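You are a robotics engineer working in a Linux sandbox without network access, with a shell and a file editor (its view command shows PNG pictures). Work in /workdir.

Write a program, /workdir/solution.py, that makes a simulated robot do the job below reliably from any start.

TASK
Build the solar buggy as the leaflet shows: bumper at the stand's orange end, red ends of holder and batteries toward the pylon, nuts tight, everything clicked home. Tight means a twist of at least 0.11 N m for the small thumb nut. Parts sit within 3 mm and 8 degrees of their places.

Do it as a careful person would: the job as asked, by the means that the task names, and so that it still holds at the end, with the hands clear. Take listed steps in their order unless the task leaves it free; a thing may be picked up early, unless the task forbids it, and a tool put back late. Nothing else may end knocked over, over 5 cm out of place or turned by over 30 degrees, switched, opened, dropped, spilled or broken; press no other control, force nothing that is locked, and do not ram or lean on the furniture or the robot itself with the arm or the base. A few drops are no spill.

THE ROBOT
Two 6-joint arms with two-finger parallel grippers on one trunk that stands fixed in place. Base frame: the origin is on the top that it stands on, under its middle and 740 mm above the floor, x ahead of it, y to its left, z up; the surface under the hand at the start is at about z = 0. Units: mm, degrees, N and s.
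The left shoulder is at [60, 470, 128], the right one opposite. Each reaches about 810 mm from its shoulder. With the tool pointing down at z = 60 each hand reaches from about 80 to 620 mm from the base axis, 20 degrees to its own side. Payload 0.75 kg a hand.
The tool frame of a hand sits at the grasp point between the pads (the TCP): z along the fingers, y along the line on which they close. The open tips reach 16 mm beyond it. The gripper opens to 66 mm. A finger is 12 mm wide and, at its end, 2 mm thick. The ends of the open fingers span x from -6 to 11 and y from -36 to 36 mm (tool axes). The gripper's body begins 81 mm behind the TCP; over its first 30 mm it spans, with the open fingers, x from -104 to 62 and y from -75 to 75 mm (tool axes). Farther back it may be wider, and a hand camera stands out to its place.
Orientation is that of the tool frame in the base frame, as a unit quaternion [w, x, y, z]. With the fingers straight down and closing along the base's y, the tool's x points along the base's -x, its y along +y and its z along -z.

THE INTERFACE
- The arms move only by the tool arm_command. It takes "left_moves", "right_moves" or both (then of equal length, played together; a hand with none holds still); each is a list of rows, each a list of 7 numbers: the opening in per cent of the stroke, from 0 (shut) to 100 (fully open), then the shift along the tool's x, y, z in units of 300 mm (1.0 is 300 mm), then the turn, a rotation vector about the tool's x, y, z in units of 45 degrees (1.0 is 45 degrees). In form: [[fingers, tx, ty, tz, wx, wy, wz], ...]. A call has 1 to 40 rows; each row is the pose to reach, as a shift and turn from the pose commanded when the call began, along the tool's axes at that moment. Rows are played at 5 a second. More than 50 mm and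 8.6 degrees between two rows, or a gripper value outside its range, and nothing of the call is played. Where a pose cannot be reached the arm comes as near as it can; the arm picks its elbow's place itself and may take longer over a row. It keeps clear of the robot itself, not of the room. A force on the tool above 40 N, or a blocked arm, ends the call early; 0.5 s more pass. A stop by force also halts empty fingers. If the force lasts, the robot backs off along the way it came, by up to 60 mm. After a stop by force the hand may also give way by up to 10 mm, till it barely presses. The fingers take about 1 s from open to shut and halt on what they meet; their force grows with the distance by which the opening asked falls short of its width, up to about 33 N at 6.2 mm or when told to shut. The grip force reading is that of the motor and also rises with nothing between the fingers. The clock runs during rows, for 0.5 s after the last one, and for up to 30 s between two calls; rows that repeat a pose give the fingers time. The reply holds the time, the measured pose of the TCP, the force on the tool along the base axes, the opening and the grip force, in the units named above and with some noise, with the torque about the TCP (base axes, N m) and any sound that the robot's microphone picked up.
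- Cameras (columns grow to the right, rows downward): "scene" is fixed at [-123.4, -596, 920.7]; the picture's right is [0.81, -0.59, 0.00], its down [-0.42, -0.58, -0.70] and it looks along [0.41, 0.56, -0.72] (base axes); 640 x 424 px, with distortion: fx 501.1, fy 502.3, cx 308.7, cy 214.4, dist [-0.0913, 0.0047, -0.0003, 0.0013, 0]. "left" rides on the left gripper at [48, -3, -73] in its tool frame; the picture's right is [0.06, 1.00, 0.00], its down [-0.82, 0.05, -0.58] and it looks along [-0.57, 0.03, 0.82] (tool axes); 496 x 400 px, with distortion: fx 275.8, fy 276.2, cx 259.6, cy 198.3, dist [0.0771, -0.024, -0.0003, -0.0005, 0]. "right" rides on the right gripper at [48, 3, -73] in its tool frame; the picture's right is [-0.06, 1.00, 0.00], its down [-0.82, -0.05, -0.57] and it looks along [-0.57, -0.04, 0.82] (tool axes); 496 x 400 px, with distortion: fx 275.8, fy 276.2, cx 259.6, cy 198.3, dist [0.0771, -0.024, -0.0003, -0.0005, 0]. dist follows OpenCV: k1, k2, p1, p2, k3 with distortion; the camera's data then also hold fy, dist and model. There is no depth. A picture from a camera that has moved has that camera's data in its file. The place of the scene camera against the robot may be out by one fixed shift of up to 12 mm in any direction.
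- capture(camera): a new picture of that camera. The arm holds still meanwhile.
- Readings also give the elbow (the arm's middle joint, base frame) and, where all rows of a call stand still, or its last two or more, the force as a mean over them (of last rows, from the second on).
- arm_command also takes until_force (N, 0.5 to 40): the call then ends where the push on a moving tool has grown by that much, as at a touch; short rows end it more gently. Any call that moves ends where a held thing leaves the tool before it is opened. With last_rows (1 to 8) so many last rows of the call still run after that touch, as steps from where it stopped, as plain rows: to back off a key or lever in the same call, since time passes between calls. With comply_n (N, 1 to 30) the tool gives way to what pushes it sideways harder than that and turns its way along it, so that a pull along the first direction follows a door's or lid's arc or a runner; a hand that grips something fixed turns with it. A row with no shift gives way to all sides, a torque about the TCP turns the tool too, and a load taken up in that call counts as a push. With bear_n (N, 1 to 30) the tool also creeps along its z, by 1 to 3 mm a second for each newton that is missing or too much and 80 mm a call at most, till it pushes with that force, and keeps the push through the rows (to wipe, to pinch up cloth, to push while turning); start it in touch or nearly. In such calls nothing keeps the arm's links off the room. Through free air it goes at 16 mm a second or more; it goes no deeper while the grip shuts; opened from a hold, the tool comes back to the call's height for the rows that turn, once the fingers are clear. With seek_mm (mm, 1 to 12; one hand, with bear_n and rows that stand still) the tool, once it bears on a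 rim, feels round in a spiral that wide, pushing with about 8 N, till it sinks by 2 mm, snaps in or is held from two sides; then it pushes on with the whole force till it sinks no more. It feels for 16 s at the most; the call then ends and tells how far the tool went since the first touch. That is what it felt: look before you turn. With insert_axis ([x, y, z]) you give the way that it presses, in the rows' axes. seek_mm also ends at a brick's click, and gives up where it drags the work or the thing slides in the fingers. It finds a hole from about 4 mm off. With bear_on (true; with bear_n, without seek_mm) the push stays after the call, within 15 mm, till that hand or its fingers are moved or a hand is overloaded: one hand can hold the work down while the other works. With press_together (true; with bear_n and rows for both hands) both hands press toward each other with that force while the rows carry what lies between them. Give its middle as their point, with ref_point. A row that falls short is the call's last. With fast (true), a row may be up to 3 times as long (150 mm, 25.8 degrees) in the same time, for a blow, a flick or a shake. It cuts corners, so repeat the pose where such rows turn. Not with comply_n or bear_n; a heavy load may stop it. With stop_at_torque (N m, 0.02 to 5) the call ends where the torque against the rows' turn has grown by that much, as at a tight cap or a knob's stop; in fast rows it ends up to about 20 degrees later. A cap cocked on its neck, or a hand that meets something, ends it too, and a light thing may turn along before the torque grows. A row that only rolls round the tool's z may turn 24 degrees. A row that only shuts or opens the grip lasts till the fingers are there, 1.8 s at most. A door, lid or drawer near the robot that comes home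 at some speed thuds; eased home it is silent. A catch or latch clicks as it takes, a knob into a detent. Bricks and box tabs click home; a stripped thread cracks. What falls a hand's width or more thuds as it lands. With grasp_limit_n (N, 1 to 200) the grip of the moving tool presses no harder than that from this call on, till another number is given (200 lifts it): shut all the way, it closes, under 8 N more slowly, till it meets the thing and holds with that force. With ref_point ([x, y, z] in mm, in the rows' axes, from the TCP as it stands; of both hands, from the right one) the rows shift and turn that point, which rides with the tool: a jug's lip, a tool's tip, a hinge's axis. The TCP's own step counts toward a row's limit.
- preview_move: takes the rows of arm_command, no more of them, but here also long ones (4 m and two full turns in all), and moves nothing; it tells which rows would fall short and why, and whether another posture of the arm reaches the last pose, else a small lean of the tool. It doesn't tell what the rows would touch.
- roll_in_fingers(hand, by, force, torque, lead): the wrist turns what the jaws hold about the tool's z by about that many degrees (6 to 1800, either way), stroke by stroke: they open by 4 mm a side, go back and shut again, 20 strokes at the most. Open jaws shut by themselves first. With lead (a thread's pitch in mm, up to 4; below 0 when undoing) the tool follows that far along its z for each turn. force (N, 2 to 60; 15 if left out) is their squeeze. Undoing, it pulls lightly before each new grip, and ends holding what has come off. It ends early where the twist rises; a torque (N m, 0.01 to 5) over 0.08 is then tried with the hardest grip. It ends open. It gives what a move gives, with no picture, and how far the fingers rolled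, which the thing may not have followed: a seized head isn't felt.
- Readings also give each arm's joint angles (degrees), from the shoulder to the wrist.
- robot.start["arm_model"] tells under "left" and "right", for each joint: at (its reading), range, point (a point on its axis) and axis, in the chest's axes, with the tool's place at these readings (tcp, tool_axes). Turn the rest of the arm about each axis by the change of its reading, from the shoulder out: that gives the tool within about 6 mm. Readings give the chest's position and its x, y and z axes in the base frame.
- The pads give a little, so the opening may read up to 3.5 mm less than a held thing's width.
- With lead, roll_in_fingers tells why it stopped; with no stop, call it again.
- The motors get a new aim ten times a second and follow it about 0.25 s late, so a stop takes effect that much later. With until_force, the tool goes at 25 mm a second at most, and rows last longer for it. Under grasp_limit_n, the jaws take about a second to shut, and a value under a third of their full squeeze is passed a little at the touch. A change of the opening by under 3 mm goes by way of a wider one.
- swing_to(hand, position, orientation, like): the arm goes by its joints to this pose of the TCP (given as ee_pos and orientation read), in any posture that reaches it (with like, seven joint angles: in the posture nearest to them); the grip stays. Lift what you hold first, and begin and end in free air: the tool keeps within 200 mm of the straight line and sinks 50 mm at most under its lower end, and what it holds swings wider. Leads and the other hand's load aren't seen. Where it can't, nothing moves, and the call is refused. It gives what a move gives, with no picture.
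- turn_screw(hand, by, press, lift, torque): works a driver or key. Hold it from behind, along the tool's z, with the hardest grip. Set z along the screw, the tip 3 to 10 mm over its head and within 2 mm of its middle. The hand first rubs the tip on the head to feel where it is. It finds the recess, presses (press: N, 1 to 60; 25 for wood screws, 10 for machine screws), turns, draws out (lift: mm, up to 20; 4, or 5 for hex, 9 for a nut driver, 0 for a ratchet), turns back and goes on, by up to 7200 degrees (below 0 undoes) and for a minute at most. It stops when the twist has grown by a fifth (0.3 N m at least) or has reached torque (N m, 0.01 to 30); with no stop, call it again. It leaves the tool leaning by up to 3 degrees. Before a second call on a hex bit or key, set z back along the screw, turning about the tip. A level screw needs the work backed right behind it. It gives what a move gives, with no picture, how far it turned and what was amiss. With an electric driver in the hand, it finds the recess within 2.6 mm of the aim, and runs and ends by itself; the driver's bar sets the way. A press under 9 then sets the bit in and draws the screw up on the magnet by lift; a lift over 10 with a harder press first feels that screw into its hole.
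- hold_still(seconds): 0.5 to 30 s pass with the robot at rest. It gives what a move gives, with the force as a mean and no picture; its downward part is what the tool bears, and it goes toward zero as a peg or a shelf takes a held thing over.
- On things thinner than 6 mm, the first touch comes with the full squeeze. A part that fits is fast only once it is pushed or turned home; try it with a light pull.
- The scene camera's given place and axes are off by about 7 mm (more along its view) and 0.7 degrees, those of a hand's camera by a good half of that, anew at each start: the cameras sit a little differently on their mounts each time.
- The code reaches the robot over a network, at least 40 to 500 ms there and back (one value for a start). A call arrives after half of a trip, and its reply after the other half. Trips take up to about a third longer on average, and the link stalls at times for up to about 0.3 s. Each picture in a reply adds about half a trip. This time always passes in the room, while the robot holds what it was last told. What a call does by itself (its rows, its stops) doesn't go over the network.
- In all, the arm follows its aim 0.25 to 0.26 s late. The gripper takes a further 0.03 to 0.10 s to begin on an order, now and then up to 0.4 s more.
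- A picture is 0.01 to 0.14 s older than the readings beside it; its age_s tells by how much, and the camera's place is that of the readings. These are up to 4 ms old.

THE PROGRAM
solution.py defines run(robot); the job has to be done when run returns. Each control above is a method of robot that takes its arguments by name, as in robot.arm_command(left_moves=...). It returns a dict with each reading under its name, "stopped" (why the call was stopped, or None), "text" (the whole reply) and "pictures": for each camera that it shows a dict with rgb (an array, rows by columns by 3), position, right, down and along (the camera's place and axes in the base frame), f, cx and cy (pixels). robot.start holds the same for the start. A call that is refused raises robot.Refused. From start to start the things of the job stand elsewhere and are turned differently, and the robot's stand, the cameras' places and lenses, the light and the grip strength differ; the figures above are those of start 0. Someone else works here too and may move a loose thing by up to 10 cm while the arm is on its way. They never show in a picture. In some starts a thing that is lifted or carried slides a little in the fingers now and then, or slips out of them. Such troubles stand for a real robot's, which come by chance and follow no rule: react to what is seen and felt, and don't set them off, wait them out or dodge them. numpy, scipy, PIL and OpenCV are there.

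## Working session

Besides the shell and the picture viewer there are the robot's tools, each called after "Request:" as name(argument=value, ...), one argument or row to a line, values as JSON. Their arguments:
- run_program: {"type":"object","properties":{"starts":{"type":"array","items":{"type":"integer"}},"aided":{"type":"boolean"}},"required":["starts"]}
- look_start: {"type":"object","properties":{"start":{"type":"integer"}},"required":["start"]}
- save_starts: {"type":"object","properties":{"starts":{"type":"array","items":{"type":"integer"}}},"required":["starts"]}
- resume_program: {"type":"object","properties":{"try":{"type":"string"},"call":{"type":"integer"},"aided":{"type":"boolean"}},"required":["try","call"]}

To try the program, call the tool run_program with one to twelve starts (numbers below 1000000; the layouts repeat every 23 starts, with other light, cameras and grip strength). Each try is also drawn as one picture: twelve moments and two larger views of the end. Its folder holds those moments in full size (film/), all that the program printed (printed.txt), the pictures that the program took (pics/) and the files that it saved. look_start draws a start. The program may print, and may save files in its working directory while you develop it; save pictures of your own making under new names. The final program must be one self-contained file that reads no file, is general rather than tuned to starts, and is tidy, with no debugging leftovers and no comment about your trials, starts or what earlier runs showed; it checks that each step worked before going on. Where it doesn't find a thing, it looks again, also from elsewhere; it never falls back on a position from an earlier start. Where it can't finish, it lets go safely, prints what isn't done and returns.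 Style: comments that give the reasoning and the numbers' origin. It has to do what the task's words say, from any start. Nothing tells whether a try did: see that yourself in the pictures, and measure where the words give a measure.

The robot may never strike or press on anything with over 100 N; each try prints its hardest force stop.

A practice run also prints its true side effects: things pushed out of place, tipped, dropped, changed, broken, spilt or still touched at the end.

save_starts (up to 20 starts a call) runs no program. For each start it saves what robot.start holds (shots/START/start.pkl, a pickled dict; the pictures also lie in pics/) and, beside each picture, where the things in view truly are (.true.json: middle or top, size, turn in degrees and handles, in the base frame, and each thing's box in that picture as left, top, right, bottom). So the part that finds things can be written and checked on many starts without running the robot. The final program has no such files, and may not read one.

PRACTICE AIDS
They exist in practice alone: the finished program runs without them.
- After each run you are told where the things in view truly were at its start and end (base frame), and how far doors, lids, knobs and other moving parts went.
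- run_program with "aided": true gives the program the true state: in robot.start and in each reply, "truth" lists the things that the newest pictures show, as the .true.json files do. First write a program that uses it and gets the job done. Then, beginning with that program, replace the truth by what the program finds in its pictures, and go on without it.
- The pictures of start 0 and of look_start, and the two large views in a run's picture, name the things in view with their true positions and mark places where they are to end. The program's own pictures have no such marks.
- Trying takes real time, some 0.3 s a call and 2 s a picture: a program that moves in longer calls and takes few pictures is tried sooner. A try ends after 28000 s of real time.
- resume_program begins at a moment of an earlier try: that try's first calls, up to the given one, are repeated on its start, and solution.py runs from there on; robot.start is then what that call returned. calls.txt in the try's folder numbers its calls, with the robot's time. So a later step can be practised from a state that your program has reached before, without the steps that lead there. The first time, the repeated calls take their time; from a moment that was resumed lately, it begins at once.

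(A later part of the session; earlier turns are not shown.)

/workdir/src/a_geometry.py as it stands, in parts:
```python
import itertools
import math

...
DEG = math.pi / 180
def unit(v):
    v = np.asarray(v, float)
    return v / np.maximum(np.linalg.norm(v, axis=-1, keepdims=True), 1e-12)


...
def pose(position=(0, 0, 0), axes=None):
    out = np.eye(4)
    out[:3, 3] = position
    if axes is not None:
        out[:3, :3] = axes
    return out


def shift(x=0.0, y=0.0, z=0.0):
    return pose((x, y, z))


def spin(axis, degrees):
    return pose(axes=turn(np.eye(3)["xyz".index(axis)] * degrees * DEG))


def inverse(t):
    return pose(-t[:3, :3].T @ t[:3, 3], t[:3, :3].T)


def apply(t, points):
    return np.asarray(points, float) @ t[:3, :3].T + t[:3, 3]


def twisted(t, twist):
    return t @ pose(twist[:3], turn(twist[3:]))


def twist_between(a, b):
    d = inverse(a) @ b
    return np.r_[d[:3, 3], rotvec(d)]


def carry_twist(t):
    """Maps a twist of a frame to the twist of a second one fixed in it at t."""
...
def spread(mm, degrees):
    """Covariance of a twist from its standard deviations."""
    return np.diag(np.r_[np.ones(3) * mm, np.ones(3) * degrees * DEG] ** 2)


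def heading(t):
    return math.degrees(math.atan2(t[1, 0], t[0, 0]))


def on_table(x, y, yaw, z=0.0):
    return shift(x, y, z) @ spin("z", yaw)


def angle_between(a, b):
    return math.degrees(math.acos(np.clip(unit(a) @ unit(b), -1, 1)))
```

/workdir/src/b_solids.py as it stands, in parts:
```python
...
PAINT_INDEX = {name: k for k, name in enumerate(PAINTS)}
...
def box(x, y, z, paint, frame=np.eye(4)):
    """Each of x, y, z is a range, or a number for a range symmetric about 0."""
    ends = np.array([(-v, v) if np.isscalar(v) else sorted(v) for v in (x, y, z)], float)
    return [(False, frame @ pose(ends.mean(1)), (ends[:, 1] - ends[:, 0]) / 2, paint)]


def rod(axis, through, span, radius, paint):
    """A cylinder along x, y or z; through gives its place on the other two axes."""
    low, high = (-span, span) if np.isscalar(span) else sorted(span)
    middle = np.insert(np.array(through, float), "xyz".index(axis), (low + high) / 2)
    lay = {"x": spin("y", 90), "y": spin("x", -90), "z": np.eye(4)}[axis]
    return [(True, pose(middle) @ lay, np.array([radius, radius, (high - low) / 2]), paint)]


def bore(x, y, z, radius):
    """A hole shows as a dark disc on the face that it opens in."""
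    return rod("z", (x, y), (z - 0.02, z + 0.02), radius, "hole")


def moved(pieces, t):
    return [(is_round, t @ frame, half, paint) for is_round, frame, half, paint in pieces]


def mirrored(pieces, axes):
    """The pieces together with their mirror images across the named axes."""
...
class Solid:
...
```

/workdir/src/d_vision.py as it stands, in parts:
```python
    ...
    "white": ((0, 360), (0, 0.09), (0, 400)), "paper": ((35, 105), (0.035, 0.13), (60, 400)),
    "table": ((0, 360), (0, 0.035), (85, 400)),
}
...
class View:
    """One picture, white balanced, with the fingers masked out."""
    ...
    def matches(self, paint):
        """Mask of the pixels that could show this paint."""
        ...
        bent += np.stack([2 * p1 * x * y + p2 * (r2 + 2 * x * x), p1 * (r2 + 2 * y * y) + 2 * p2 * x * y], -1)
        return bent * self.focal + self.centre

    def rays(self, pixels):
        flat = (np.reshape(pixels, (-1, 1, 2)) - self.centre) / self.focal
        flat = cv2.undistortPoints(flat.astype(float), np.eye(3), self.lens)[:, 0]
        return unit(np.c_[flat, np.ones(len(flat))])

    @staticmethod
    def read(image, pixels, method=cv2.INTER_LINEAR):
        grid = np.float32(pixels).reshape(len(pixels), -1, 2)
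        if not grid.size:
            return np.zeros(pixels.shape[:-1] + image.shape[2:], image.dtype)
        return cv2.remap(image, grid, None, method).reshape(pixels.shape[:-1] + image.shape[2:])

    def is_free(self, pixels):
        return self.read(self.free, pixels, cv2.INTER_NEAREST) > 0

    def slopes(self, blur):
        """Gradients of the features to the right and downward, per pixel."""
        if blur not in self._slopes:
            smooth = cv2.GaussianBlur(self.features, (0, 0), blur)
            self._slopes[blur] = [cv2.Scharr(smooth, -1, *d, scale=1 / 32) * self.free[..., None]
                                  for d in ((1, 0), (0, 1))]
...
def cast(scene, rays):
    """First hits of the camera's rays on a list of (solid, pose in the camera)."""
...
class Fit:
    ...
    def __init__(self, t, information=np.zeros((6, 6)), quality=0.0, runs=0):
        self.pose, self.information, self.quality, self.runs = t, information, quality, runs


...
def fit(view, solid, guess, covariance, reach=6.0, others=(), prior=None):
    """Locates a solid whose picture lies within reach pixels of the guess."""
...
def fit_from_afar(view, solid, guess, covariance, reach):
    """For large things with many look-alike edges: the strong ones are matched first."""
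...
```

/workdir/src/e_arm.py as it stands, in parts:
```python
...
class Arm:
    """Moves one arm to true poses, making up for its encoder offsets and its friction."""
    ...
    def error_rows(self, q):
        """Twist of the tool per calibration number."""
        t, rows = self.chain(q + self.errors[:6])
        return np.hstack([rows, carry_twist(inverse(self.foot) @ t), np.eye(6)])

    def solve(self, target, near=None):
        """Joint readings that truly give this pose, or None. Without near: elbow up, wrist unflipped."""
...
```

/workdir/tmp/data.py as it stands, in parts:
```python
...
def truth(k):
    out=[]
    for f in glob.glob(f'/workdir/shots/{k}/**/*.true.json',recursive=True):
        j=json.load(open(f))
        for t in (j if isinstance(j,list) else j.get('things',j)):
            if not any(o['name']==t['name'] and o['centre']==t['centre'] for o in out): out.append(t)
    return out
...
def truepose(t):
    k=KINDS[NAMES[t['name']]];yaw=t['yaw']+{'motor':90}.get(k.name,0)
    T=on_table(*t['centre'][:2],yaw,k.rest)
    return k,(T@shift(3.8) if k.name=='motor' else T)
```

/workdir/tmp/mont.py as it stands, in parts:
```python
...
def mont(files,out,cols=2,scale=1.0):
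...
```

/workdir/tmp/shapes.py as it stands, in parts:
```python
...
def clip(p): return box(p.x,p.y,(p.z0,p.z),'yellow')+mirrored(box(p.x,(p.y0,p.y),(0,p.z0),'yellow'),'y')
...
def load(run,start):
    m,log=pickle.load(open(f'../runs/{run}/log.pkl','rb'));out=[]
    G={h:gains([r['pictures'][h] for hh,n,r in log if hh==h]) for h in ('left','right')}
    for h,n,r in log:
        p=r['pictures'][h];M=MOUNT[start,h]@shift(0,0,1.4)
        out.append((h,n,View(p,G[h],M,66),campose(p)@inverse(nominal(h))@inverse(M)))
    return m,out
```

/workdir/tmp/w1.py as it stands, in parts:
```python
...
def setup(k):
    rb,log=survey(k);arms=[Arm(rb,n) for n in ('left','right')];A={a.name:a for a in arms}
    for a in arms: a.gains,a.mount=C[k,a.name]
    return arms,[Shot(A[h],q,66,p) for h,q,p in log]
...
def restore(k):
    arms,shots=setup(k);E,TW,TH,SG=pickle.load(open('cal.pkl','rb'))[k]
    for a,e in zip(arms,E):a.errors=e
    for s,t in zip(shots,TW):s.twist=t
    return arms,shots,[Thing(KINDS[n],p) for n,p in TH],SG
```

View /workdir/tmp/m.png

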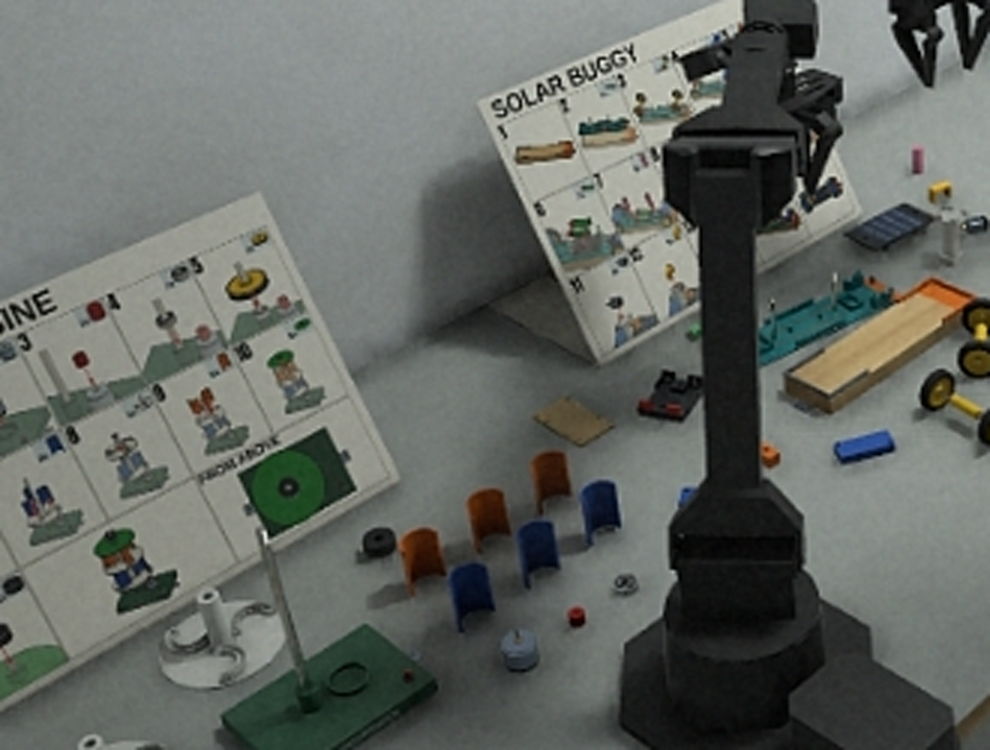

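```bash
cd /workdir && cat > src/f_world.py <<'E'


# --------------------------------------------------------------------- world
# Where things lie and how the arms are out of true is worked out together, from
# all pictures that show things at rest.

FLAT = [0, 1, 5]  # the parts of a twist that are free on the table: x, y and heading
SHOT_SPREAD = spread(1.0, 0.3)  # what is left of an arm's error once it is calibrated


class Thing:
    """Something of a kind at a pose in the base frame; rest is how it lies on the table."""

    def __init__(self, kind, t, rest=None):
        self.kind, self.solid, self.pose, self.rest = kind, kind.solid, t, rest or kind.rests[0]

    def centre(self):
        return apply(self.pose, self.solid.middle)


def level_spread(t, mm, degrees, height=1.5, lean=0.5):
    """Covariance of the twist of a thing at t that is free mainly along the table."""
    turned = carry_twist(pose(axes=t[:3, :3]))
    return turned @ spread([mm, mm, height], [lean, lean, degrees]) @ turned.T


class Shot:
    """A hand camera's picture, with the joint angles that it was taken at."""

    def __init__(self, arm, q, gap, picture):
        self.arm, self.q = arm, q
        self.view = View(picture, arm.gains, inverse(arm.mount), gap)
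        self.twist = np.zeros(6)
        self.sightings = []

    def tool(self):
        return twisted(self.arm.tool(self.q), self.twist)

    def camera(self):
        return self.tool() @ self.arm.mount

    def project(self, points):
        """Pixels of points in the base frame, and which of them are in view."""
        seen = apply(inverse(self.camera()), points)
        pixels = self.view.pixels(seen)
        return pixels, self.view.is_free(pixels) & (np.abs(seen[..., :2]).max(-1) < 1.1 * seen[..., 2])

    def share_in_view(self, thing):
        corners = apply(thing.pose, (thing.solid.corners + 0.2 * thing.solid.middle) / 1.2)
        return self.project(corners)[1].mean()

    def scene(self, things, near=None):
        """The things as seen from this camera; with near, only those in line with that one."""
        to_camera = inverse(self.camera())

        def overlaps(a, b):
            to_a, to_b = apply(to_camera, a.centre()), apply(to_camera, b.centre())
            sizes = a.solid.radius / np.linalg.norm(to_a) + b.solid.radius / np.linalg.norm(to_b)
            return a is not b and angle_between(to_a, to_b) * DEG < 1.2 * sizes
        return [(thing.solid, to_camera @ thing.pose) for thing in things if near is None or overlaps(thing, near)]

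    def covered(self, things, margin=2):
        """Mask of the pixels that these things take up."""
        mask = np.zeros_like(self.view.free)
        for solid, t in self.scene(things):
            for corners in apply(t, solid.corners).reshape(-1, 8, 3):
                if corners[:, 2].min() > 10:
                    cv2.fillConvexPoly(mask, cv2.convexHull(self.view.pixels(corners).round().astype(np.int32)), 1)
        return cv2.dilate(mask, np.ones((2 * margin + 1,) * 2, np.uint8)) > 0

    def on_plane(self, pixels, z):
        """Where the pixels' rays meet the level plane at z, and the area there that each covers."""
        camera, rays = self.camera(), self.view.rays(pixels)
        down = np.maximum(-(rays @ camera[2, :3]), 0.05)
        reach = (camera[2, 3] - z) / down
        return apply(camera, rays * reach[:, None]), (reach / self.view.focal[0]) ** 2 * rays[:, 2] ** 3 / down

    def window(self, solid, t, margin=3, most=900):
        """An even sample of the free pixels around a solid."""
        corners = self.view.pixels(apply(t, solid.corners))
        low = np.maximum(corners.min(0) - margin, 0).astype(int)
        high = np.minimum(corners.max(0) + margin, self.view.free.shape[::-1]).astype(int)
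        step = max(1, math.ceil(math.sqrt(np.prod(np.maximum(high - low, 0)) / most)))
        v, u = (k.ravel() for k in np.mgrid[low[1]:max(high[1], low[1]):step, low[0]:max(high[0], low[0]):step])
        free = self.view.free[v, u] > 0
        return u[free], v[free]

    def colour_match(self, kind, t, others=()):
        """How well the kind's paints at t (in the camera) cover the pixels of their colours, 0 to 1."""
        u, v = self.window(kind.solid, t, 4)
        if not len(u):
            return 0.0
        _, paint, _, owner = cast([(kind.solid, t), *others], self.view.rays(np.c_[u, v]))
        both = either = 0
        for name in kind.colours:
            drawn, seen = (owner == 0) & (paint == PAINT_INDEX[name]), self.view.matches(name)[v, u] & (owner <= 0)
            both, either = both + (drawn & seen).sum(), either + (drawn | seen).sum()
        return both / (either + 1)

    def sight(self, thing, others, mm=3.0, degrees=3.0):
        """Fits a thing that lies within some mm and degrees of its pose."""
        t, scene = inverse(self.camera()) @ thing.pose, self.scene(others, thing)
        reach = min(1.5 + 2 * mm * self.view.focal[0] / np.linalg.norm(apply(t, thing.solid.middle)), 16)
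        found = fit(self.view, thing.solid, t, level_spread(thing.pose, mm, degrees), reach, scene)
        found.likeness = found.quality * self.colour_match(thing.kind, found.pose, scene) ** 0.5
        return found


@functools.lru_cache(None)
def key_face(kind, rest):
    """Middle and area of the key paint as seen from straight above."""
    corners, step = apply(rest.pose, kind.solid.corners), max(0.5, kind.solid.radius / 40)
    x, y = np.meshgrid(*(np.arange(corners[:, k].min() + step / 2, corners[:, k].max(), step) for k in (0, 1)))
    eye = np.array([0, 0, 5000.0])
    rays = unit(np.c_[x.ravel(), y.ravel(), 0 * x.ravel()] - eye)
    depth, paint, _ = kind.solid.cast(apply(inverse(rest.pose), eye), rays @ rest.pose[:3, :3])
    keyed = np.isfinite(depth) & (paint == PAINT_INDEX[rest.key])
    return (eye + rays[keyed] * depth[keyed, None]).mean(0), keyed.sum() * step ** 2


def on_the_table(point):
    """The part of the table that the arms can reach."""
    return 30 < point[0] < 740 and abs(point[1]) < 620


def guesses(shot, kind, rest, ignored=None, within=on_the_table):
    """For each patch of the key paint: (overlap, thing) for poses that would cover it, best first."""
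    mask = shot.view.matches(rest.key)
    if ignored is not None:
        mask = mask & ~ignored
    joined = cv2.morphologyEx(mask.astype(np.uint8), cv2.MORPH_CLOSE, np.ones((3, 3), np.uint8))
    count, labels, stats, _ = cv2.connectedComponentsWithStats(joined)
    middle, area = key_face(kind, rest)
    to_camera = inverse(shot.camera())
    for label in range(1, count):
        if stats[label, 4] < 8:
            continue
        v, u = np.nonzero(labels == label)
        thinning = 1 + len(u) // 500
        points, cover = shot.on_plane(np.c_[u, v][::thinning], middle[2])
        centre = cover @ points / cover.sum()
        if not 0.3 < cover.sum() * thinning / area < 3 + 60 * middle[2] / area or not within(centre):
            continue
        if kind.solid.radius > 55:
            x, y = np.linalg.eigh(np.cov(points[:, :2].T, aweights=cover))[1][:, 1]
            yaws = math.degrees(math.atan2(y, x)) + np.arange(0, rest.symmetry, 90 if kind is AXLE else 180)
        else:
            yaws = np.arange(0, rest.symmetry or 1, 18)
        found = []
        for yaw in yaws:
            t = on_table(*centre[:2], yaw) @ shift(-middle[0], -middle[1]) @ rest.pose
            overlap = 0
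            for _ in range(4 if kind.solid.radius > 100 else 2):
                u, v = shot.window(kind.solid, to_camera @ t, 6, 500)
                if not len(u):
                    break
                depth, paint, _, _ = cast([(kind.solid, to_camera @ t)], shot.view.rays(np.c_[u, v]))
                drawn = np.isfinite(depth) & (paint == PAINT_INDEX[rest.key])
                if not drawn.any():
                    break
                overlap = (drawn & mask[v, u]).sum() / (drawn | (labels[v, u] == label)).sum()
                there, cover = shot.on_plane(np.c_[u, v][drawn], centre[2])
                t = shift(*centre - cover @ there / cover.sum()) @ t
            found.append((overlap * (0.5 + shot.colour_match(kind, to_camera @ t)) / 1.5, Thing(kind, t, rest)))
        yield sorted(found, key=lambda pair: -pair[0])


def laid_down(thing, t):
    """The thing at the pose on the table that is nearest to t."""
    level = t @ inverse(thing.rest.pose)
    return Thing(thing.kind, on_table(level[0, 3], level[1, 3], heading(level)) @ thing.rest.pose, thing.rest)


def adjust(arms, shots, rounds=4):
    """Least squares over the arms' errors, the sighted things' places and each picture's own small error."""
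    shots = [shot for shot in shots if shot.sightings]
    things = list(dict.fromkeys(thing for shot in shots for thing, _ in shot.sightings))
    first_thing = 18 * len(arms)
    size = first_thing + 3 * len(things)
    for round_number in range(rounds):
        stiffness = np.r_[np.tile(Arm.ERROR_SIZES ** -2.0, len(arms)), np.tile([1e-4, 1e-4, 1.0], len(things))]
        normal, pull = np.diag(stiffness), np.zeros(size)
        pull[:first_thing] = -stiffness[:first_thing] * np.concatenate([arm.errors for arm in arms])
        eliminated = []
        for shot in shots:
            tool, arm_rows = shot.tool(), shot.arm.error_rows(shot.q)
            own = np.linalg.inv(SHOT_SPREAD)
            own_pull, mixed = -own @ shot.twist, np.zeros((6, size))
            for thing, found in shot.sightings:
                expected = inverse(tool @ shot.arm.mount) @ thing.pose
                seen = thing.kind.nearest_twin(found.pose, expected)
                change = carry_twist(inverse(found.pose) @ seen)
                weight = np.linalg.inv(change @ np.linalg.inv(found.information + 1e-6 * np.eye(6)) @ change.T + spread(0.15, 0.1))
                miss = twist_between(expected, seen)
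                if round_number:
                    weight /= 1 + miss @ weight @ miss / 12
                by_tool, rows = -carry_twist(inverse(tool) @ thing.pose), np.zeros((6, size))
                rows[:, 18 * arms.index(shot.arm):][:, :18] = by_tool @ arm_rows
                rows[:, first_thing + 3 * things.index(thing):][:, :3] = carry_twist(thing.rest.pose)[:, FLAT]
                normal += rows.T @ weight @ rows
                pull += rows.T @ weight @ miss
                own += by_tool.T @ weight @ by_tool
                own_pull += by_tool.T @ weight @ miss
                mixed += by_tool.T @ weight @ rows
            eliminated.append(np.linalg.solve(own, np.c_[own_pull, mixed]))
            pull -= mixed.T @ eliminated[-1][:, 0]
            normal -= mixed.T @ eliminated[-1][:, 1:]
        step = np.linalg.solve(normal, pull)
        for k, arm in enumerate(arms):
            arm.errors = arm.errors + step[18 * k:][:18]
        for k, thing in enumerate(things):
            x, y, yaw = step[first_thing + 3 * k:][:3]
            thing.pose = thing.pose @ inverse(thing.rest.pose) @ on_table(x, y, yaw / DEG) @ thing.rest.pose
        for shot, solved in zip(shots, eliminated):
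            shot.twist = shot.twist + solved[:, 0] - solved[:, 1:] @ step


def find_landmark(shots, kind):
    """Finds the stand or the chassis while the arms' errors are still unknown; notes the sightings."""
    sightings = []
    for shot in shots:
        for options in guesses(shot, kind, kind.rests[0]):
            if options[0][0] > 0.45:
                found = max((fit_from_afar(shot.view, kind.solid, inverse(shot.camera()) @ thing.pose, spread(10, 3), 12)
                             for _, thing in options), key=lambda f: f.quality)
                if found.quality > 0.55:
                    sightings.append((shot, found))
    if not sightings:
        return None
    shot, best = max(sightings, key=lambda pair: pair[1].quality ** 3 * pair[1].runs)
    thing = laid_down(Thing(kind, np.eye(4)), shot.camera() @ best.pose)
    for shot, found in sightings:
        off = twist_between(thing.pose, shot.camera() @ found.pose)
        if np.linalg.norm(off[:3]) < 90 and abs(off[5]) < 25 * DEG:
            shot.sightings.append((thing, found))
    return thing


def clear_views(shots, thing, others, most):
    """The pictures that show the thing best: near, whole and not hidden behind the others."""
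    ranked = []
    for shot in shots:
        share = shot.share_in_view(thing)
        if share > 0.3:
            middle = apply(inverse(shot.camera()), thing.centre())
            distance = np.linalg.norm(middle)
            hidden = cast(shot.scene(others, thing), unit(middle)[None])[0][0] < distance - thing.solid.radius
            if distance < 600 and not hidden:
                ranked.append((share ** 2 / distance, shot))
    return [shot for _, shot in sorted(ranked, key=lambda pair: -pair[0])[:most]]


def find(shots, kind, known, rests, within=on_the_table):
    """Candidates for a part among what the known things don't explain: (likeness, thing), best first."""
    seeds = []
    for shot in shots:
        ignored = shot.covered(known)
        for rest in rests:
            for options in guesses(shot, kind, rest, ignored, within):
                seeds += [(overlap * shot.share_in_view(thing), shot, thing) for overlap, thing in options[:3] if overlap > 0.25]
    candidates, tried = [], []
    for _, shot, thing in sorted(seeds, key=lambda seed: -seed[0]):
        def close(other, mm, degrees):
            off = twist_between(thing.pose, kind.nearest_twin(other.pose, thing.pose))
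            return np.linalg.norm(off[:3]) < mm and np.linalg.norm(off[3:]) < degrees * DEG
        if sum(close(other, 15, 360) for other in tried) >= 6 or len(tried) >= 30 or any(
                close(other, 8, 25) and likeness > 0.6 for likeness, other in candidates):
            continue
        tried.append(thing)
        found = shot.sight(thing, known, 3, 12)
        if found.likeness > 0.3:
            thing = laid_down(thing, shot.camera() @ found.pose)
            views = [other for other in clear_views(shots, thing, known, 5) if other is not shot][:4]
            likenesses = [found.likeness] + [other.sight(thing, known, 4, 4).likeness for other in views]
            candidates.append((np.mean(likenesses) * (1 - 0.15 / len(likenesses)), thing))
    distinct = []
    for likeness, thing in sorted(candidates, key=lambda pair: -pair[0]):
        if all(other.solid.distance(apply(inverse(other.pose), thing.centre()[None]))[0] > 3 for _, other in distinct):
            distinct.append((likeness, thing))
    return distinct


def resight(shots, things, others, mm):
    """Notes the things' sightings afresh in the pictures that show them best."""
    for thing in things:
        for shot in shots:
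            shot.sightings = [pair for pair in shot.sightings if pair[0] is not thing]
        large = thing.solid.radius > 100
        for shot in clear_views(shots, thing, others, 16 if large else 7):
            found = shot.sight(thing, others, mm, 1 if large else 3)
            if found.quality > 0.5 and found.runs >= (60 if large else 10):
                shot.sightings.append((thing, found))


# ----------------------------------------------------------------- obstacles

GRID = 3.0
GRID_X, GRID_Y = np.meshgrid(np.arange(30, 800, GRID), np.arange(-700, 760, GRID), indexing="ij")


def votes(shots, masks, points):
    """In how many pictures each point falls on the mask."""
    count = np.zeros(len(points))
    for shot, mask in zip(shots, masks):
        pixels, in_view = shot.project(points)
        u, v = pixels[in_view].round().astype(int).T
        count[in_view] += mask[np.minimum(v, mask.shape[0] - 1), np.minimum(u, mask.shape[1] - 1)]
    return count


def find_leaflets(shots):
    """A leaflet's foot is where every picture shows paper; its sheet leans back from the front edge."""
    floor = np.c_[GRID_X.ravel(), GRID_Y.ravel(), 0 * GRID_X.ravel()]
    papers = [cv2.morphologyEx(shot.view.matches("paper").astype(np.uint8), cv2.MORPH_OPEN, np.ones((3, 3))) for shot in shots]
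    papers = [cv2.morphologyEx(paper, cv2.MORPH_CLOSE, np.ones((9, 9))) for paper in papers]
    paper = votes(shots, papers, floor)
    bare = votes(shots, [shot.view.matches("table") & (mask == 0) for shot, mask in zip(shots, papers)], floor)
    foot = ((paper > 0) & (bare <= 0.15 * paper)).reshape(GRID_X.shape).astype(np.uint8)
    count, labels, stats, _ = cv2.connectedComponentsWithStats(cv2.morphologyEx(foot, cv2.MORPH_OPEN, np.ones((4, 4))))
    leaflets = []
    for label in np.flatnonzero(stats[1:, 4] * GRID ** 2 > 12000) + 1:
        cells = np.c_[GRID_X[labels == label], GRID_Y[labels == label]]
        cells = cells[cells[:, 0] < cells[:, 0].min() + 110]
        # The front edge is the line, facing the robot, that the most cells lie right behind.
        options = []
        for yaw in np.arange(-8, 8.1, 0.5):
            depth, side = (cells @ spin("z", yaw)[:2, :2]).T
            options += [(((depth >= front) & (depth < front + 12)).sum() - 3 * (depth < front).sum(), yaw, front)
                        for front in depth.min() + np.arange(0, 30, 1.5)]
        _, yaw, front = max(options)
        depth, side = (cells @ spin("z", yaw)[:2, :2]).T
        ends = np.percentile(side[depth > front], [0.3, 99.7])
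        leaflets.append(Thing(leaflet(ends[1] - ends[0]), spin("z", yaw) @ shift(front - 1.5, ends.mean())))
    return leaflets


def clutter(shots, known):
    """Heights of whatever else stands on the table: all that no picture shows to be bare table or air."""
    covers = [shot.covered(known, 3) for shot in shots]
    bare = [cv2.erode(shot.view.matches("table").astype(np.uint8), np.ones((3, 3))) for shot in shots]
    solid = [~(shot.view.matches("table") | cover) for shot, cover in zip(shots, covers)]
    heights, cells = np.zeros(GRID_X.size), np.arange(GRID_X.size)
    for z in range(2, 90, 6):
        points = np.c_[GRID_X.ravel()[cells], GRID_Y.ravel()[cells], 0 * cells + z]
        cells = cells[(votes(shots, bare, points) == 0) & (votes(shots, solid, points) >= 2)]
        heights[cells] = z + 4
    heights = heights.reshape(GRID_X.shape).astype(np.float32)
    # Shadows at the foot of known things aren't clutter.
    cells = np.c_[GRID_X[heights > 0], GRID_Y[heights > 0], 0 * GRID_X[heights > 0] + 3]
    nearest = np.min([thing.solid.distance(apply(inverse(thing.pose), cells)) for thing in known], 0)
    heights[heights > 0] *= nearest > 6
    return cv2.morphologyEx(heights, cv2.MORPH_OPEN, np.ones((2, 2)))
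E
python3 - <<'E'
s=open('/workdir/src/a_geometry.py').read()
s=s.replace("import itertools\n","import functools\nimport itertools\n")
open('/workdir/src/a_geometry.py','w').write(s)
s=open('/workdir/src/d_vision.py').read()
s=s.replace('"table": ((0, 360), (0, 0.035), (85, 400))','"table": ((0, 360), (0, 0.04), (62, 400))')
s=s.replace("self.pose, self.information, self.quality, self.runs = t, information, quality, runs","self.pose, self.information, self.quality, self.runs = t, information, quality, runs\n        self.likeness = quality")
open('/workdir/src/d_vision.py','w').write(s)
E
cat > /workdir/src/c_parts.py <<'E'


# --------------------------------------------------------------------- parts
# Sizes in mm, measured from close pictures of the kit. Each part's origin is the
# middle of its underside, with x toward the bumper once it is built in.

# A finger is a wedge: rows of (z, x from, x to, thickness) in the tool frame.
FINGER = [(16, -1.4, 8.6, 2), (-20, -14.4, 16, 17.5), (-48, -25.3, 30.7, 23), (-66, -30.3, 34.7, 24)]


class Rest:
    """A way to lie on the table: the pose, the paint that shows best, and the least turn that looks the same."""

    def __init__(self, t, key, symmetry):
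        self.pose, self.key, self.symmetry = t, key, symmetry


class Kind:
    """colours: the paints that tell it apart, the plainest first. symmetry: the least turn about its z
    that leaves it the same (0: any). rolls: the axis of a part that may lie rolled by any angle."""

    def __init__(self, name, pieces, colours, symmetry, count=1, raised=0.0, rolls=None):
        self.name, self.solid, self.colours, self.count = name, Solid(pieces), colours.split(), count
        self.pieces, self.symmetry = pieces, symmetry
        self.rests = [Rest(shift(z=raised), colours.split()[0], symmetry)]
        self.twins = [spin("z", angle) for angle in range(0, 360, symmetry or 360)]
        self.axis = "z" if symmetry == 0 else rolls

    def rolled(self, degrees):
        """A turn about the axis of a round part."""
        through = self.solid.middle * [0, 0, 1]
        return pose(through) @ spin(self.axis, degrees) @ pose(-through)

    def nearest_twin(self, t, reference):
        """Of the poses that look like t, the one nearest the reference."""
        options = [t @ twin for twin in self.twins]
        if self.axis:
            i, j = np.roll([1, 2, 0], -"xyz".index(self.axis))[:2]
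            offs = [option[:3, :3].T @ reference[:3, :3] for option in options]
            options = [option @ self.rolled(math.atan2(r[j, i] - r[i, j], r[i, i] + r[j, j]) / DEG)
                       for option, r in zip(options, offs)]
        return max(options, key=lambda option: (option[:3, :3] * reference[:3, :3]).sum())


def pocket(x, half_x, half_y, top):
    walls = mirrored(box((half_x - 2.2, half_x), half_y, (DECK, top), "teal"), "x")
    return moved(walls + mirrored(box(half_x - 2.2, (half_y - 2.2, half_y), (DECK, top), "teal"), "y"), shift(x))


DECK = 3.0
FRONT_AXLE, REAR_AXLE, BUMPER_PEGS, SWITCH_POCKET, PYLON_POCKET, BAY = 85.5, -96.4, 107.4, 60.1, -68.2, -2.5
POST, POST_TOP, STAND_TOP = 42.0, 55.0, 19.8

AXLE_BLOCKS = (mirrored(box((2.8, 11.9), (20, 28), (DECK, 16), "teal"), "xy")
               + rod("z", (8, 24), (16, 20), 1.8, "teal") + rod("z", (-8, -24), (16, 20), 1.8, "teal"))
CHASSIS = Kind("chassis", (
    box(116, 29, (0, DECK), "teal") + box((100.3, 114.3), 28, (DECK, DECK + 0.04), "orange")
    + mirrored(rod("z", (BUMPER_PEGS, 16), (DECK, 11.4), 2.2, "teal") + box((BAY - 36.2, BAY + 36.2), (26.4, 29), (DECK, 10), "teal")
               + box((-55.8, 51.7), (8.8, 11.3), (DECK, DECK + 0.04), "orange"), "y")
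    + moved(AXLE_BLOCKS, shift(FRONT_AXLE)) + moved(AXLE_BLOCKS, shift(REAR_AXLE))
    + pocket(SWITCH_POCKET, 8.3, 13.5, 6.8) + pocket(PYLON_POCKET, 12.3, 14.7, 9.5)
    + moved(mirrored(rod("z", (20, 0), (DECK, 9.6), 2.2, "teal") + rod("z", (POST, 0), (DECK, 40.6), 2.5, "teal")
                     + rod("z", (POST, 0), (40.6, POST_TOP), 2.5, "steel"), "x"), shift(BAY))), "teal orange", 360)


def stand_end(sign, paint):
    return (box((sign * 117.3, sign * 119.4), 32.2, (STAND_TOP, 26.2), paint)
            + mirrored(box((sign * 60, sign * 117.3), (30.1, 32.2), (STAND_TOP, 26.2), paint), "y")
            + box((sign * 119.2, sign * 132.1), 7.6, (0, 2), "steel"))


STAND = Kind("stand", box((-119.2, 90.8), 32.2, (0, STAND_TOP), "wood") + box((90.8, 119.2), 32.2, (0, STAND_TOP), "orange")
             + stand_end(1, "orange") + stand_end(-1, "grey"), "wood orange", 360)
AXLE = Kind("axle", moved(rod("y", (0, 0), 19.5, 5.1, "yellow") + rod("y", (0, 0), 37.3, 1.8, "steel") + mirrored(
    rod("y", (0, 0), (37.3, 47.3), 21.7, "black") + rod("y", (0, 0), (37.25, 47.35), 15.7, "yellow"), "y"),
    shift(z=21.7)), "yellow black", 180, count=2, rolls="y")
KEEPER = Kind("keeper", box(12, 28, (0, 10), "blue") + bore(8, 24, 10, 2.1) + bore(-8, -24, 10, 2.1), "blue", 180, count=2)
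BUMPER = Kind("bumper", box(7, 28, (0, 14), "orange") + mirrored(bore(0, 16, 14, 2.6), "y"), "orange", 180)
SWITCH = Kind("switch", box(6, 11, (0, 15.5), "black") + box(4.3, 7.2, (15.5, 18), "red"), "red black", 180)
HOLDER = Kind("holder", (
    box(29.6, 25, (0, 1.8), "black") + mirrored(box((13.1, 29.4), 7.5, (1.8, 8.5), "black") + bore(20, 0, 8.5, 2.8), "x")
    + mirrored(box((13, 26.6), (22.9, 25), (1.8, 8.6), "black"), "xy")
    + mirrored(box((26.6, 29.6), (7.5, 22.5), (1.8, 17.3), "black") + box((-29.4, -26.6), (7.5, 22.5), (1.8, 17.5), "red")
               + box((-22.2, -13.8), (13.8, 16.2), (1.8, 1.84), "white") + box((-19.2, -16.8), (10.8, 19.2), (1.8, 1.84), "white"), "y")),
    "black red", 360)
BATTERY = Kind("battery", rod("x", (0, 7.1), (-15, 25), 7.1, "green") + rod("x", (0, 7.1), (-24, -15), 7.1, "red"),
               "green red", 360, count=2, rolls="x")
SPACER = Kind("spacer", rod("z", (0, 0), (0, 36), 7, "pink") + bore(0, 0, 36, 2.9), "pink", 0, count=2)
PANEL = Kind("panel", (
    box(52, 28, (0, 2), "black") + mirrored(bore(POST, 0, 2, 3), "x") + box(33.5, 25, (2, 2.02), "cell")
    + mirrored(box((7.9, 9.1), (1, 24), (2, 2.06), "white") + box((25, 26.2), (1, 24), (2, 2.06), "white"), "xy")),
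    "cell", 180, raised=12.0)
NUT = Kind("nut", rod("z", (0, 0), (0, 11), 10.5, "orange") + bore(0, 0, 11, 2.8), "orange", 0, count=2)
PYLON = Kind("pylon", (
    box(9.4, 12.4, (0, 6.5), "pale") + box(6.8, 8, (6.5, 59.3), "pale") + box(15.8, 13.8, (59.3, 61), "white")
    + mirrored(box((6.5, 15.8), (10.6, 13.8), (61, 67), "white") + box((13.4, 15.8), (5.5, 10.6), (61, 67), "white"), "xy")),
    "white", 180)


def motor_body(span, paint):
    return box(span, 6, (0, 15), paint) + mirrored(rod("x", (2.5, 7.5), span, 7.5, paint), "y")


MOTOR = Kind("motor", (
    motor_body((-10.9, 9.9), "slate") + motor_body((9.9, 15.4), "black") + rod("x", (0, 7.5), (-16, -10.9), 2.8, "brass")
    + rod("x", (0, 7.5), (-23, -16), 1, "white") + mirrored(box((-2, 5), (1.7, 3.7), (15, 15.04), "hole"), "y")), "slate black", 360)
CLIP = Kind("clip", box(6.3, 14.1, (17, 19), "yellow") + mirrored(box(6.3, (10.5, 14.1), (0, 17), "yellow"), "y"), "yellow", 180)
PROPELLER = Kind("propeller", rod("z", (0, 0), (0, 14), 8, "purple") + [
    piece for k in range(4) for piece in moved(rod("z", (26, 0), (4, 5), 17, "purple"), spin("z", 90 * k))], "purple", 90)

# Large and plain ones first: what they cover can't be mistaken for a later one.
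PARTS = [CHASSIS, AXLE, PANEL, PROPELLER, KEEPER, HOLDER, BATTERY, BUMPER, SPACER, NUT, CLIP, SWITCH, PYLON, MOTOR]
LEAFLET_LEAN = 65.0


def leaflet(width):
    """The sheet and the space under it, from the middle of its front edge."""
    return Kind("leaflet", box((0, 330), width / 2, (-130, 0), "white", spin("y", -LEAFLET_LEAN)), "paper", 360)
E
cd /workdir/tmp && cat > x3.py <<'E'
from w1 import *
def chart(k,log=print):
    arms,shots=setup(k);t0=time.time()
    known=[find_landmark(shots,kind) for kind in (STAND,CHASSIS)]
    adjust(arms,shots,6);resight(shots,known,known,3);adjust(arms,shots)
    L=find_leaflets(shots);txt=''
    for kind in PARTS[1:]:
        c=find(shots,kind,known+L,kind.rests[:1])
        txt+=f' {kind.name[:3]} '+','.join(f'{100*l:.0f}' for l,t in c[:kind.count])+'|'+','.join(f'{100*l:.0f}' for l,t in c[kind.count:][:1])
        new=[t for l,t in c[:kind.count] if l>.4];known+=new
        resight(shots,new,known+L,4);adjust(arms,shots,3)
    resight(shots,known,known+L,2);adjust(arms,shots)
    L=find_leaflets(shots);H=clutter(shots,known+L)
    bad=''
    for t in truth(k):
        kind,T=truepose(t);c=[x for x in known if x.kind is kind]
        e=min(([np.linalg.norm((x.pose-T)[:2,3]),np.linalg.norm(twist_between(T,kind.nearest_twin(x.pose,T))[3:])/DEG] for x in c),default=[99,99])
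        if e[0]>12 or e[1]>6: bad+=f' {kind.name}:{e[0]:.0f}/{e[1]:.0f}'
    log(k,round(time.time()-t0),txt,'L',[(round(l.pose[0,3]),round(l.pose[1,3]),round(heading(l.pose)),round(2*l.solid.high[1])) for l in L],'BAD'+bad if bad else '')
    return arms,shots,known,L,H
def job(k):
    arms,shots,known,L,H=chart(k)
    return [a.errors for a in arms],[s.twist for s in shots],[(t.kind.name,t.pose) for t in known],[(2*l.solid.high[1],l.pose) for l in L],H
if __name__=='__main__':
    import multiprocessing
    ks=list(map(int,sys.argv[1:])) or range(20)
    old=pickle.load(open('chart.pkl','rb')) if os.path.exists('chart.pkl') else {}
    old.update(zip(ks,multiprocessing.Pool(2).map(job,ks,1)));pickle.dump(old,open('chart.pkl','wb'))
E
sed -i 's/T=on_table(\*t\[.centre.\]\[:2\],yaw,k.rest)/T=on_table(*t["centre"][:2],yaw)@k.rests[0].pose/' data.py
export OMP_NUM_THREADS=1 OPENBLAS_NUM_THREADS=1; python3 x3.py 0 1 2 3
```

```text
multiprocessing.pool.RemoteTraceback: 
"""
Traceback (most recent call last):
  File "/workdir/tmp/x3.py", line 22, in job
    arms,shots,known,L,H=chart(k)
                         ~~~~~^^^
  File "/workdir/tmp/x3.py", line 6, in chart
    L=find_leaflets(shots);txt=''
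  File "/workdir/tmp/../src/f_world.py", line 316, in find_leaflets
    paper = votes(shots, papers, floor)
  File "/workdir/tmp/../src/f_world.py", line 305, in votes
    pixels, in_view = shot.project(points)
                      ~~~~~~~~~~~~^^^^^^^^
  File "/workdir/tmp/../src/f_world.py", line 46, in project
    return pixels, self.view.is_free(pixels) & (np.abs(seen[..., :2]).max(-1) < 1.1 * seen[..., 2])
                   ~~~~~~~~~~~~~~~~~^^^^^^^^
  File "/workdir/tmp/../src/d_vision.py", line 81, in is_free
    return self.read(self.free, pixels, cv2.INTER_NEAREST) > 0
           ~~~~~~~~~^^^^^^^^^^^^^^^^^^^^^^^^^^^^^^^^^^^^^^
  File "/workdir/tmp/../src/d_vision.py", line 78, in read
    return cv2.remap(image, grid, None, method).reshape(pixels.shape[:-1] + image.shape[2:])
           ~~~~~~~~~^^^^^^^^^^^^^^^^^^^^^^^^^^^
cv2.error: OpenCV(4.12.0) /io/opencv/modules/imgproc/src/imgwarp.cpp:1713: error: (-215:Assertion failed) dst.cols < SHRT_MAX && dst.rows < SHRT_MAX && src.cols < SHRT_MAX && src.rows < SHRT_MAX in function 'remap'

"""

The above exception was the direct cause of the following exception:

Traceback (most recent call last):
  File "/workdir/tmp/x3.py", line 28, in <module>
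    old.update(zip(ks,multiprocessing.Pool(2).map(job,ks,1)));pickle.dump(old,open('chart.pkl','wb'))
                      ~~~~~~~~~~~~~~~~~~~~~~~~~~~^^^^^^^^^^
cv2.error: OpenCV(4.12.0) /io/opencv/modules/imgproc/src/imgwarp.cpp:1713: error: (-215:Assertion failed) dst.cols < SHRT_MAX && dst.rows < SHRT_MAX && src.cols < SHRT_MAX && src.rows < SHRT_MAX in function 'remap'
```

```bash
cd /workdir && python3 - <<'E'
s=open('src/d_vision.py').read()
s=s.replace('''    def is_free(self, pixels):
        return self.read(self.free, pixels, cv2.INTER_NEAREST) > 0
''','''    @staticmethod
    def lies_on(mask, pixels):
        u, v = (np.clip(pixels[..., k] + 0.5, 0, mask.shape[1 - k] - 1).astype(int) for k in (0, 1))
        return mask[v, u] > 0

    def is_free(self, pixels):
        return self.lies_on(self.free, pixels)
''')
s=s.replace('''    def read(image, pixels, method=cv2.INTER_LINEAR):
        grid = np.float32(pixels).reshape(len(pixels), -1, 2)
        if not grid.size:
            return np.zeros(pixels.shape[:-1] + image.shape[2:], image.dtype)
        return cv2.remap(image, grid, None, method).reshape(pixels.shape[:-1] + image.shape[2:])''','''    def read(image, pixels):
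        grid = np.float32(pixels).reshape(len(pixels), -1, 2)
        return cv2.remap(image, grid, None, cv2.INTER_LINEAR).reshape(pixels.shape[:-1] + image.shape[2:])''')
open('src/d_vision.py','w').write(s)
s=open('src/f_world.py').read()
s=s.replace('''        u, v = pixels[in_view].round().astype(int).T
        count[in_view] += mask[np.minimum(v, mask.shape[0] - 1), np.minimum(u, mask.shape[1] - 1)]
''','''        count += in_view & View.lies_on(mask, pixels)
''')
open('src/f_world.py','w').write(s)
E
cd tmp; export OMP_NUM_THREADS=1 OPENBLAS_NUM_THREADS=1; python3 x3.py 2>&1 | tail -30
```

```text
1 20  axl 58,57|56 pan 66| pro 36| kee 70,62|22 hol 63|38 bat 65,50| bum 74|23 spa 78,78| nut 76,75| cli 73|71 swi 61| pyl 56| mot 54| L [(559, -80, 0, 262), (558, 609, 0, 297), (599, 119, 1, 164)] 
3 20  axl 55,51| pan 61| pro 38| kee 73,71|21 hol 60|60 bat 62,62| bum 79|19 spa 77,65| nut 75,68|30 cli 67|67 swi 64| pyl 59|15 mot 48| L [(563, 577, 0, 347), (585, 50, 8, 181), (604, -182, 0, 177)] 
5 20  axl 57| pan 65| pro 39| kee 77,72|39 hol 66|39 bat 70,68| bum 75|25 spa 80,78| nut 80,74| cli 66|65 swi 63| pyl 58| mot 53| L [(556, 662, 2, 191), (555, 537, 2, 71), (564, 25, 0, 414)] 
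6 23  axl 56,53| pan 54| pro 34| kee 74,70|14 hol 59|58 bat 65,61|38 bum 80| spa 74,66| nut 70,69|18 cli 70|43 swi 55|22 pyl 55|10 mot 56| L [(499, 560, 2, 393), (526, 37, 8, 148), (644, -122, 0, 216)] BAD axle:147/23
9 20  axl 59,55| pan 60| pro 32| kee 75,71|19 hol 53|52 bat 69,59| bum 74|23 spa 73,72| nut 77,75|26 cli 57|57 swi 65| pyl 56| mot 60| L [(560, 607, 1, 300), (582, 100, 8, 183), (618, -121, 5, 209)] 
11 18  axl 61,59| pan 60| pro 35| kee 84,63|13 hol 63|39 bat 71,65| bum 77|27 spa 76,76| nut 75,69|18 cli 61|60 swi 61| pyl 48| mot 52| L [(559, 605, 1, 303), (583, 91, 8, 222), (588, -117, 7, 204)] 
12 20  axl 61,60|56 pan 63| pro 36| kee 77,73|16 hol 62|42 bat 71,61| bum 82|28 spa 74,74| nut 78,74|26 cli 72|71 swi 65| pyl 63| mot 52| L [(553, 606, 2, 299), (592, 116, 6, 191), (621, -88, -8, 219)] BAD axle:125/20
14 19  axl 58,57|55 pan 66| pro 31| kee 70,62|34 hol 59|59 bat 71,64| bum 79|29 spa 82,72| nut 78,75|22 cli 77|48 swi 57| pyl 55| mot 52| L [(503, 43, 0, 423), (512, 632, -2, 258)] BAD axle:349/63
16 24  axl 53,53|50 pan 59| pro 38| kee 73,66|17 hol 54|54 bat 67,65| bum 79|23 spa 75,66| nut 65,59|20 cli 69|38 swi 62|28 pyl 34| mot 48| L [(511, 584, 0, 348), (525, 48, 8, 208)] BAD axle:467/52 pylon:99/99
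19 22  axl 59,54| pan 64| pro 37| kee 71,67|26 hol 64|38 bat 76,56| bum 77|28 spa 79,69| nut 76,61| cli 69|67 swi 65| pyl 56| mot 59| L [(565, 635, 0, 247)] BAD motor:13/1
0 19  axl 54,50|50 pan 55| pro 44| kee 76,59| hol 56|56 bat 66,60| bum 76|26 spa 76,74| nut 78,73|30 cli 68|63 swi 63|23 pyl 45| mot 53| L [(549, -131, 2, 238), (564, 80, 4, 174), (555, 606, 0, 303)] 
2 21  axl 54,51| pan 61| pro 38| kee 68,55|27 hol 65|42 bat 71,66| bum 77|21 spa 78,73| nut 77,74|29 cli 67|62 swi 66|12 pyl 35| mot 55|24 L [(503, 607, 2, 297), (527, 82, 4, 196), (648, -121, 7, 203)] 
4 22  axl 60,56|55 pan 62| pro 38| kee 77,69|20 hol 16|14 bat 76,61| bum 69|21 spa 75,71| nut 73,72|16 cli 76|76 swi 58|33 pyl 51| mot 50| L [(564, 582, 0, 339), (577, 35, 4, 209)] BAD holder:99/99
7 19  axl 57,56|36 pan 72| pro 37| kee 69,60|26 hol 60|60 bat 74,68| bum 74|20 spa 76,76| nut 74,74| cli 70|69 swi 62| pyl 55| mot 50| L [(553, 636, 0, 243), (557, 91, 1, 430)] 
8 22  axl 60,59|52 pan 54| pro | kee 65,59|15 hol 50|50 bat 63,61| bum 78|23 spa 72,71| nut 76,75|22 cli 72|67 swi 53|28 pyl 58|8 mot 53| L [(510, 556, 1, 402), (537, 5, 6, 201), (596, -225, 8, 156)] BAD axle:217/76
10 19  axl 56,55|54 pan 60| pro 33| kee 71,70|19 hol 52|52 bat 66,62| bum 71|37 spa 76,74|35 nut 77,77|31 cli 73|71 swi 61| pyl 60| mot 51| L [(499, 635, 2, 245), (508, -17, 0, 279)] 
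13 23  axl 59,55|54 pan 60| pro 32| kee 80,74|13 hol 57|57 bat 73,56| bum 79|18 spa 79,78| nut 77,71|23 cli 72|69 swi 66| pyl 59|20 mot 56| L [(510, 581, -1, 352), (532, 74, 8, 161)] 
15 19  axl 62,57|50 pan 55| pro 38| kee 80,69|22 hol 59|58 bat 69,61| bum 78|27 spa 78,77| nut 76,75|28 cli 71|69 swi 63|15 pyl 55| mot 53|22 L [(546, 583, 2, 338), (587, 111, 8, 137), (629, -144, 0, 182)] 
17 20  axl 61,54|53 pan 57| pro 35| kee 70,67|15 hol 63|39 bat 68,67| bum 83|24 spa 80,73| nut 82,77|16 cli 62|62 swi 62| pyl 62| mot 55| L [(539, -201, -2, 179), (557, 577, 0, 342), (567, 25, 2, 179)] 
18 21  axl 55,53|52 pan 61| pro 42| kee 72,64|14 hol 59|58 bat 71,60|29 bum 77|19 spa 74,68| nut 71,69| cli 64| swi 66| pyl 43| mot 51| L [(572, 418, 7, 60), (568, 594, 2, 294), (589, 73, 4, 134)] BAD holder:12/1 battery:15/2 battery:13/1
```

```bash
cd /workdir && python3 - <<'E'
s=open('src/f_world.py').read()
a=s.index('def find_leaflets');b=s.index('def clutter')
s=s[:a]+'''def find_leaflets(shots):
    """A leaflet stands where most pictures show paper; its sheet leans back from the front edge."""
    floor = np.c_[GRID_X.ravel(), GRID_Y.ravel(), 0 * GRID_X.ravel()]
    paper, bare = (votes(shots, [shot.view.matches(paint) for shot in shots], floor) for paint in ("paper", "table"))
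    foot = cv2.morphologyEx(np.uint8(paper > bare + 0.5).reshape(GRID_X.shape), cv2.MORPH_OPEN, np.ones((3, 3)))
    count, labels, stats, _ = cv2.connectedComponentsWithStats(cv2.morphologyEx(foot, cv2.MORPH_CLOSE, np.ones((5, 5))))
    leaflets = []
    for label in np.flatnonzero(stats[1:, 4] * GRID ** 2 > 12000) + 1:
        cells = np.c_[GRID_X[labels == label], GRID_Y[labels == label]]
        # The front edge is the line facing the robot with most cells right behind it and fewest before it.
        options = []
        for yaw in np.arange(-8, 8.1, 0.5):
            depth = cells @ spin("z", yaw)[:2, 0]
            options += [(((depth >= front) & (depth < front + 15)).sum() - 2 * ((depth < front) & (depth > front - 15)).sum(), yaw, front)
                        for front in depth.min() + np.arange(0, 90, 1.5)]
        _, yaw, front = max(options)
        depth, side = (cells @ spin("z", yaw)[:2, :2]).T
        ends = np.percentile(side[(depth > front) & (depth < front + 60)], [0.5, 99.5])
        leaflets.append(Thing(leaflet(ends[1] - ends[0] + 8), spin("z", yaw) @ shift(front - 1.5, ends.mean())))
    return leaflets


'''+s[b:]
s=s.replace('''        if all(other.solid.distance(apply(inverse(other.pose), thing.centre()[None]))[0] > 3 for _, other in distinct):''','''        if all(np.linalg.norm(other.centre() - thing.centre()) > min(kind.solid.high - kind.solid.low) for _, other in distinct):''')
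open('src/f_world.py','w').write(s)
E
cd tmp; cat > x4.py <<'E'
from w1 import *
ims=[]
for k in range(20):
    arms,shots,things,SG=restore(k);L=find_leaflets(shots)
    l=min(L,key=lambda l:abs(l.pose[1,3]));sc=[]
    for th in range(54,76,2):
        a,b=np.meshgrid(np.arange(10,150,2.),np.arange(-200,200,2.));P=apply(l.pose@spin('y',-th),np.c_[a.ravel(),b.ravel(),0*a.ravel()]);V=[];O=[]
        for s in shots:
            px,ok=s.project(P);f=s.view.features[...,0];f=cv2.GaussianBlur(f,(0,0),2)/cv2.GaussianBlur(f,(0,0),9)-1
            V.append(s.view.read(f,px.reshape(a.shape+(2,))).ravel()*ok);O.append(ok)
        V=np.array(V);sc.append(((V.sum(0)**2-(V**2).sum(0)).sum()))
    print(k,54+2*np.argmax(sc),[(round(l.pose[0,3]-things[0].pose[0,3]),round(l.pose[1,3]-things[0].pose[1,3]),round(heading(l.pose),1),round(2*l.solid.high[1])) for l in L])
E
python3 x4.py
```

```text
0 64 [(209, -30, 2.0, 425), (219, 619, -0.5, 312)]
1 66 [(217, 14, -0.5, 449), (219, 607, -0.5, 290)]
2 66 [(212, 615, 1.5, 305), (226, -15, -4.0, 420)]
3 68 [(213, 0, -1.5, 420), (221, 607, -1.0, 290)]
4 70 [(208, -9, 0.0, 419), (218, 574, 0.5, 218)]
5 64 [(217, 593, -0.5, 263), (231, -13, -3.0, 422)]
6 74 [(226, 21, -6.0, 426), (214, 664, 1.0, 407)]
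7 70 [(224, 45, 0.0, 431), (215, 592, 0.5, 254)]
8 64 [(217, 5, -0.5, 431), (219, 666, 0.0, 410)]
9 72 [(228, 3, -4.0, 421), (224, 495, 3.5, 77)]
10 66 [(208, 591, 0.5, 254), (219, 7, -0.5, 428)]
11 74 [(226, 14, -6.5, 421), (219, 488, 4.0, 63)]
12 74 [(214, 613, 0.5, 306), (258, 11, 3.0, 421)]
13 68 [(225, 12, -5.0, 422), (220, 524, 1.5, 134)]
14 66 [(220, 3, -3.0, 429), (225, 590, -0.5, 269)]
15 74 [(210, 642, 1.0, 356), (249, 142, 8.0, 194)]
16 66 [(212, 1, -1.5, 428), (217, 644, 0.5, 359)]
17 64 [(208, -25, -2.5, 419), (221, 606, -0.5, 290)]
18 74 [(231, 0, -4.5, 423), (227, 603, 0.5, 289)]
19 62 [(214, 593, -0.5, 260)]
```

```bash
cd /workdir/tmp; cat > x2.py <<'E'
from w1 import *
ims=[]
xs=np.arange(400,800,2.);ys=np.arange(-400,700,2.)
for k in map(int,sys.argv[1:]):
    arms,shots,things,SG=restore(k)
    X,Y=np.meshgrid(xs,ys,indexing='ij');P=np.stack([X,Y,0*X+1],-1)
    n=np.zeros(X.shape)+1e-6;w=n*0;g=n*0
    for s in shots:
        px,ok=s.project(P);light,a,b=cv2.split(cv2.GaussianBlur(s.view.features,(0,0),1.))
        warm=(a*math.cos(70*DEG)+b*math.sin(70*DEG))/(light+12);good=(np.hypot(a,b)/(light+12)<.14)&(light>60)
        wt=ok*s.view.read(good.astype(np.float32),px)/np.linalg.norm(P-s.camera()[:3,3],axis=-1)**2*1e5
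        n+=wt;w+=wt*s.view.read(warm,px)
    im=cv2.applyColorMap(np.clip((w/n+.02)*2500,0,255).astype(np.uint8),cv2.COLORMAP_JET)
    im=im[::-1,::-1].copy();cv2.putText(im,f'{k}',(5,20),0,.7,(255,255,255),2);ims.append(im)
mont(ims,'m.png',2)
E
python3 x2.py 0 6 9 11 12 15 19 18
```

```text
(no output)
```

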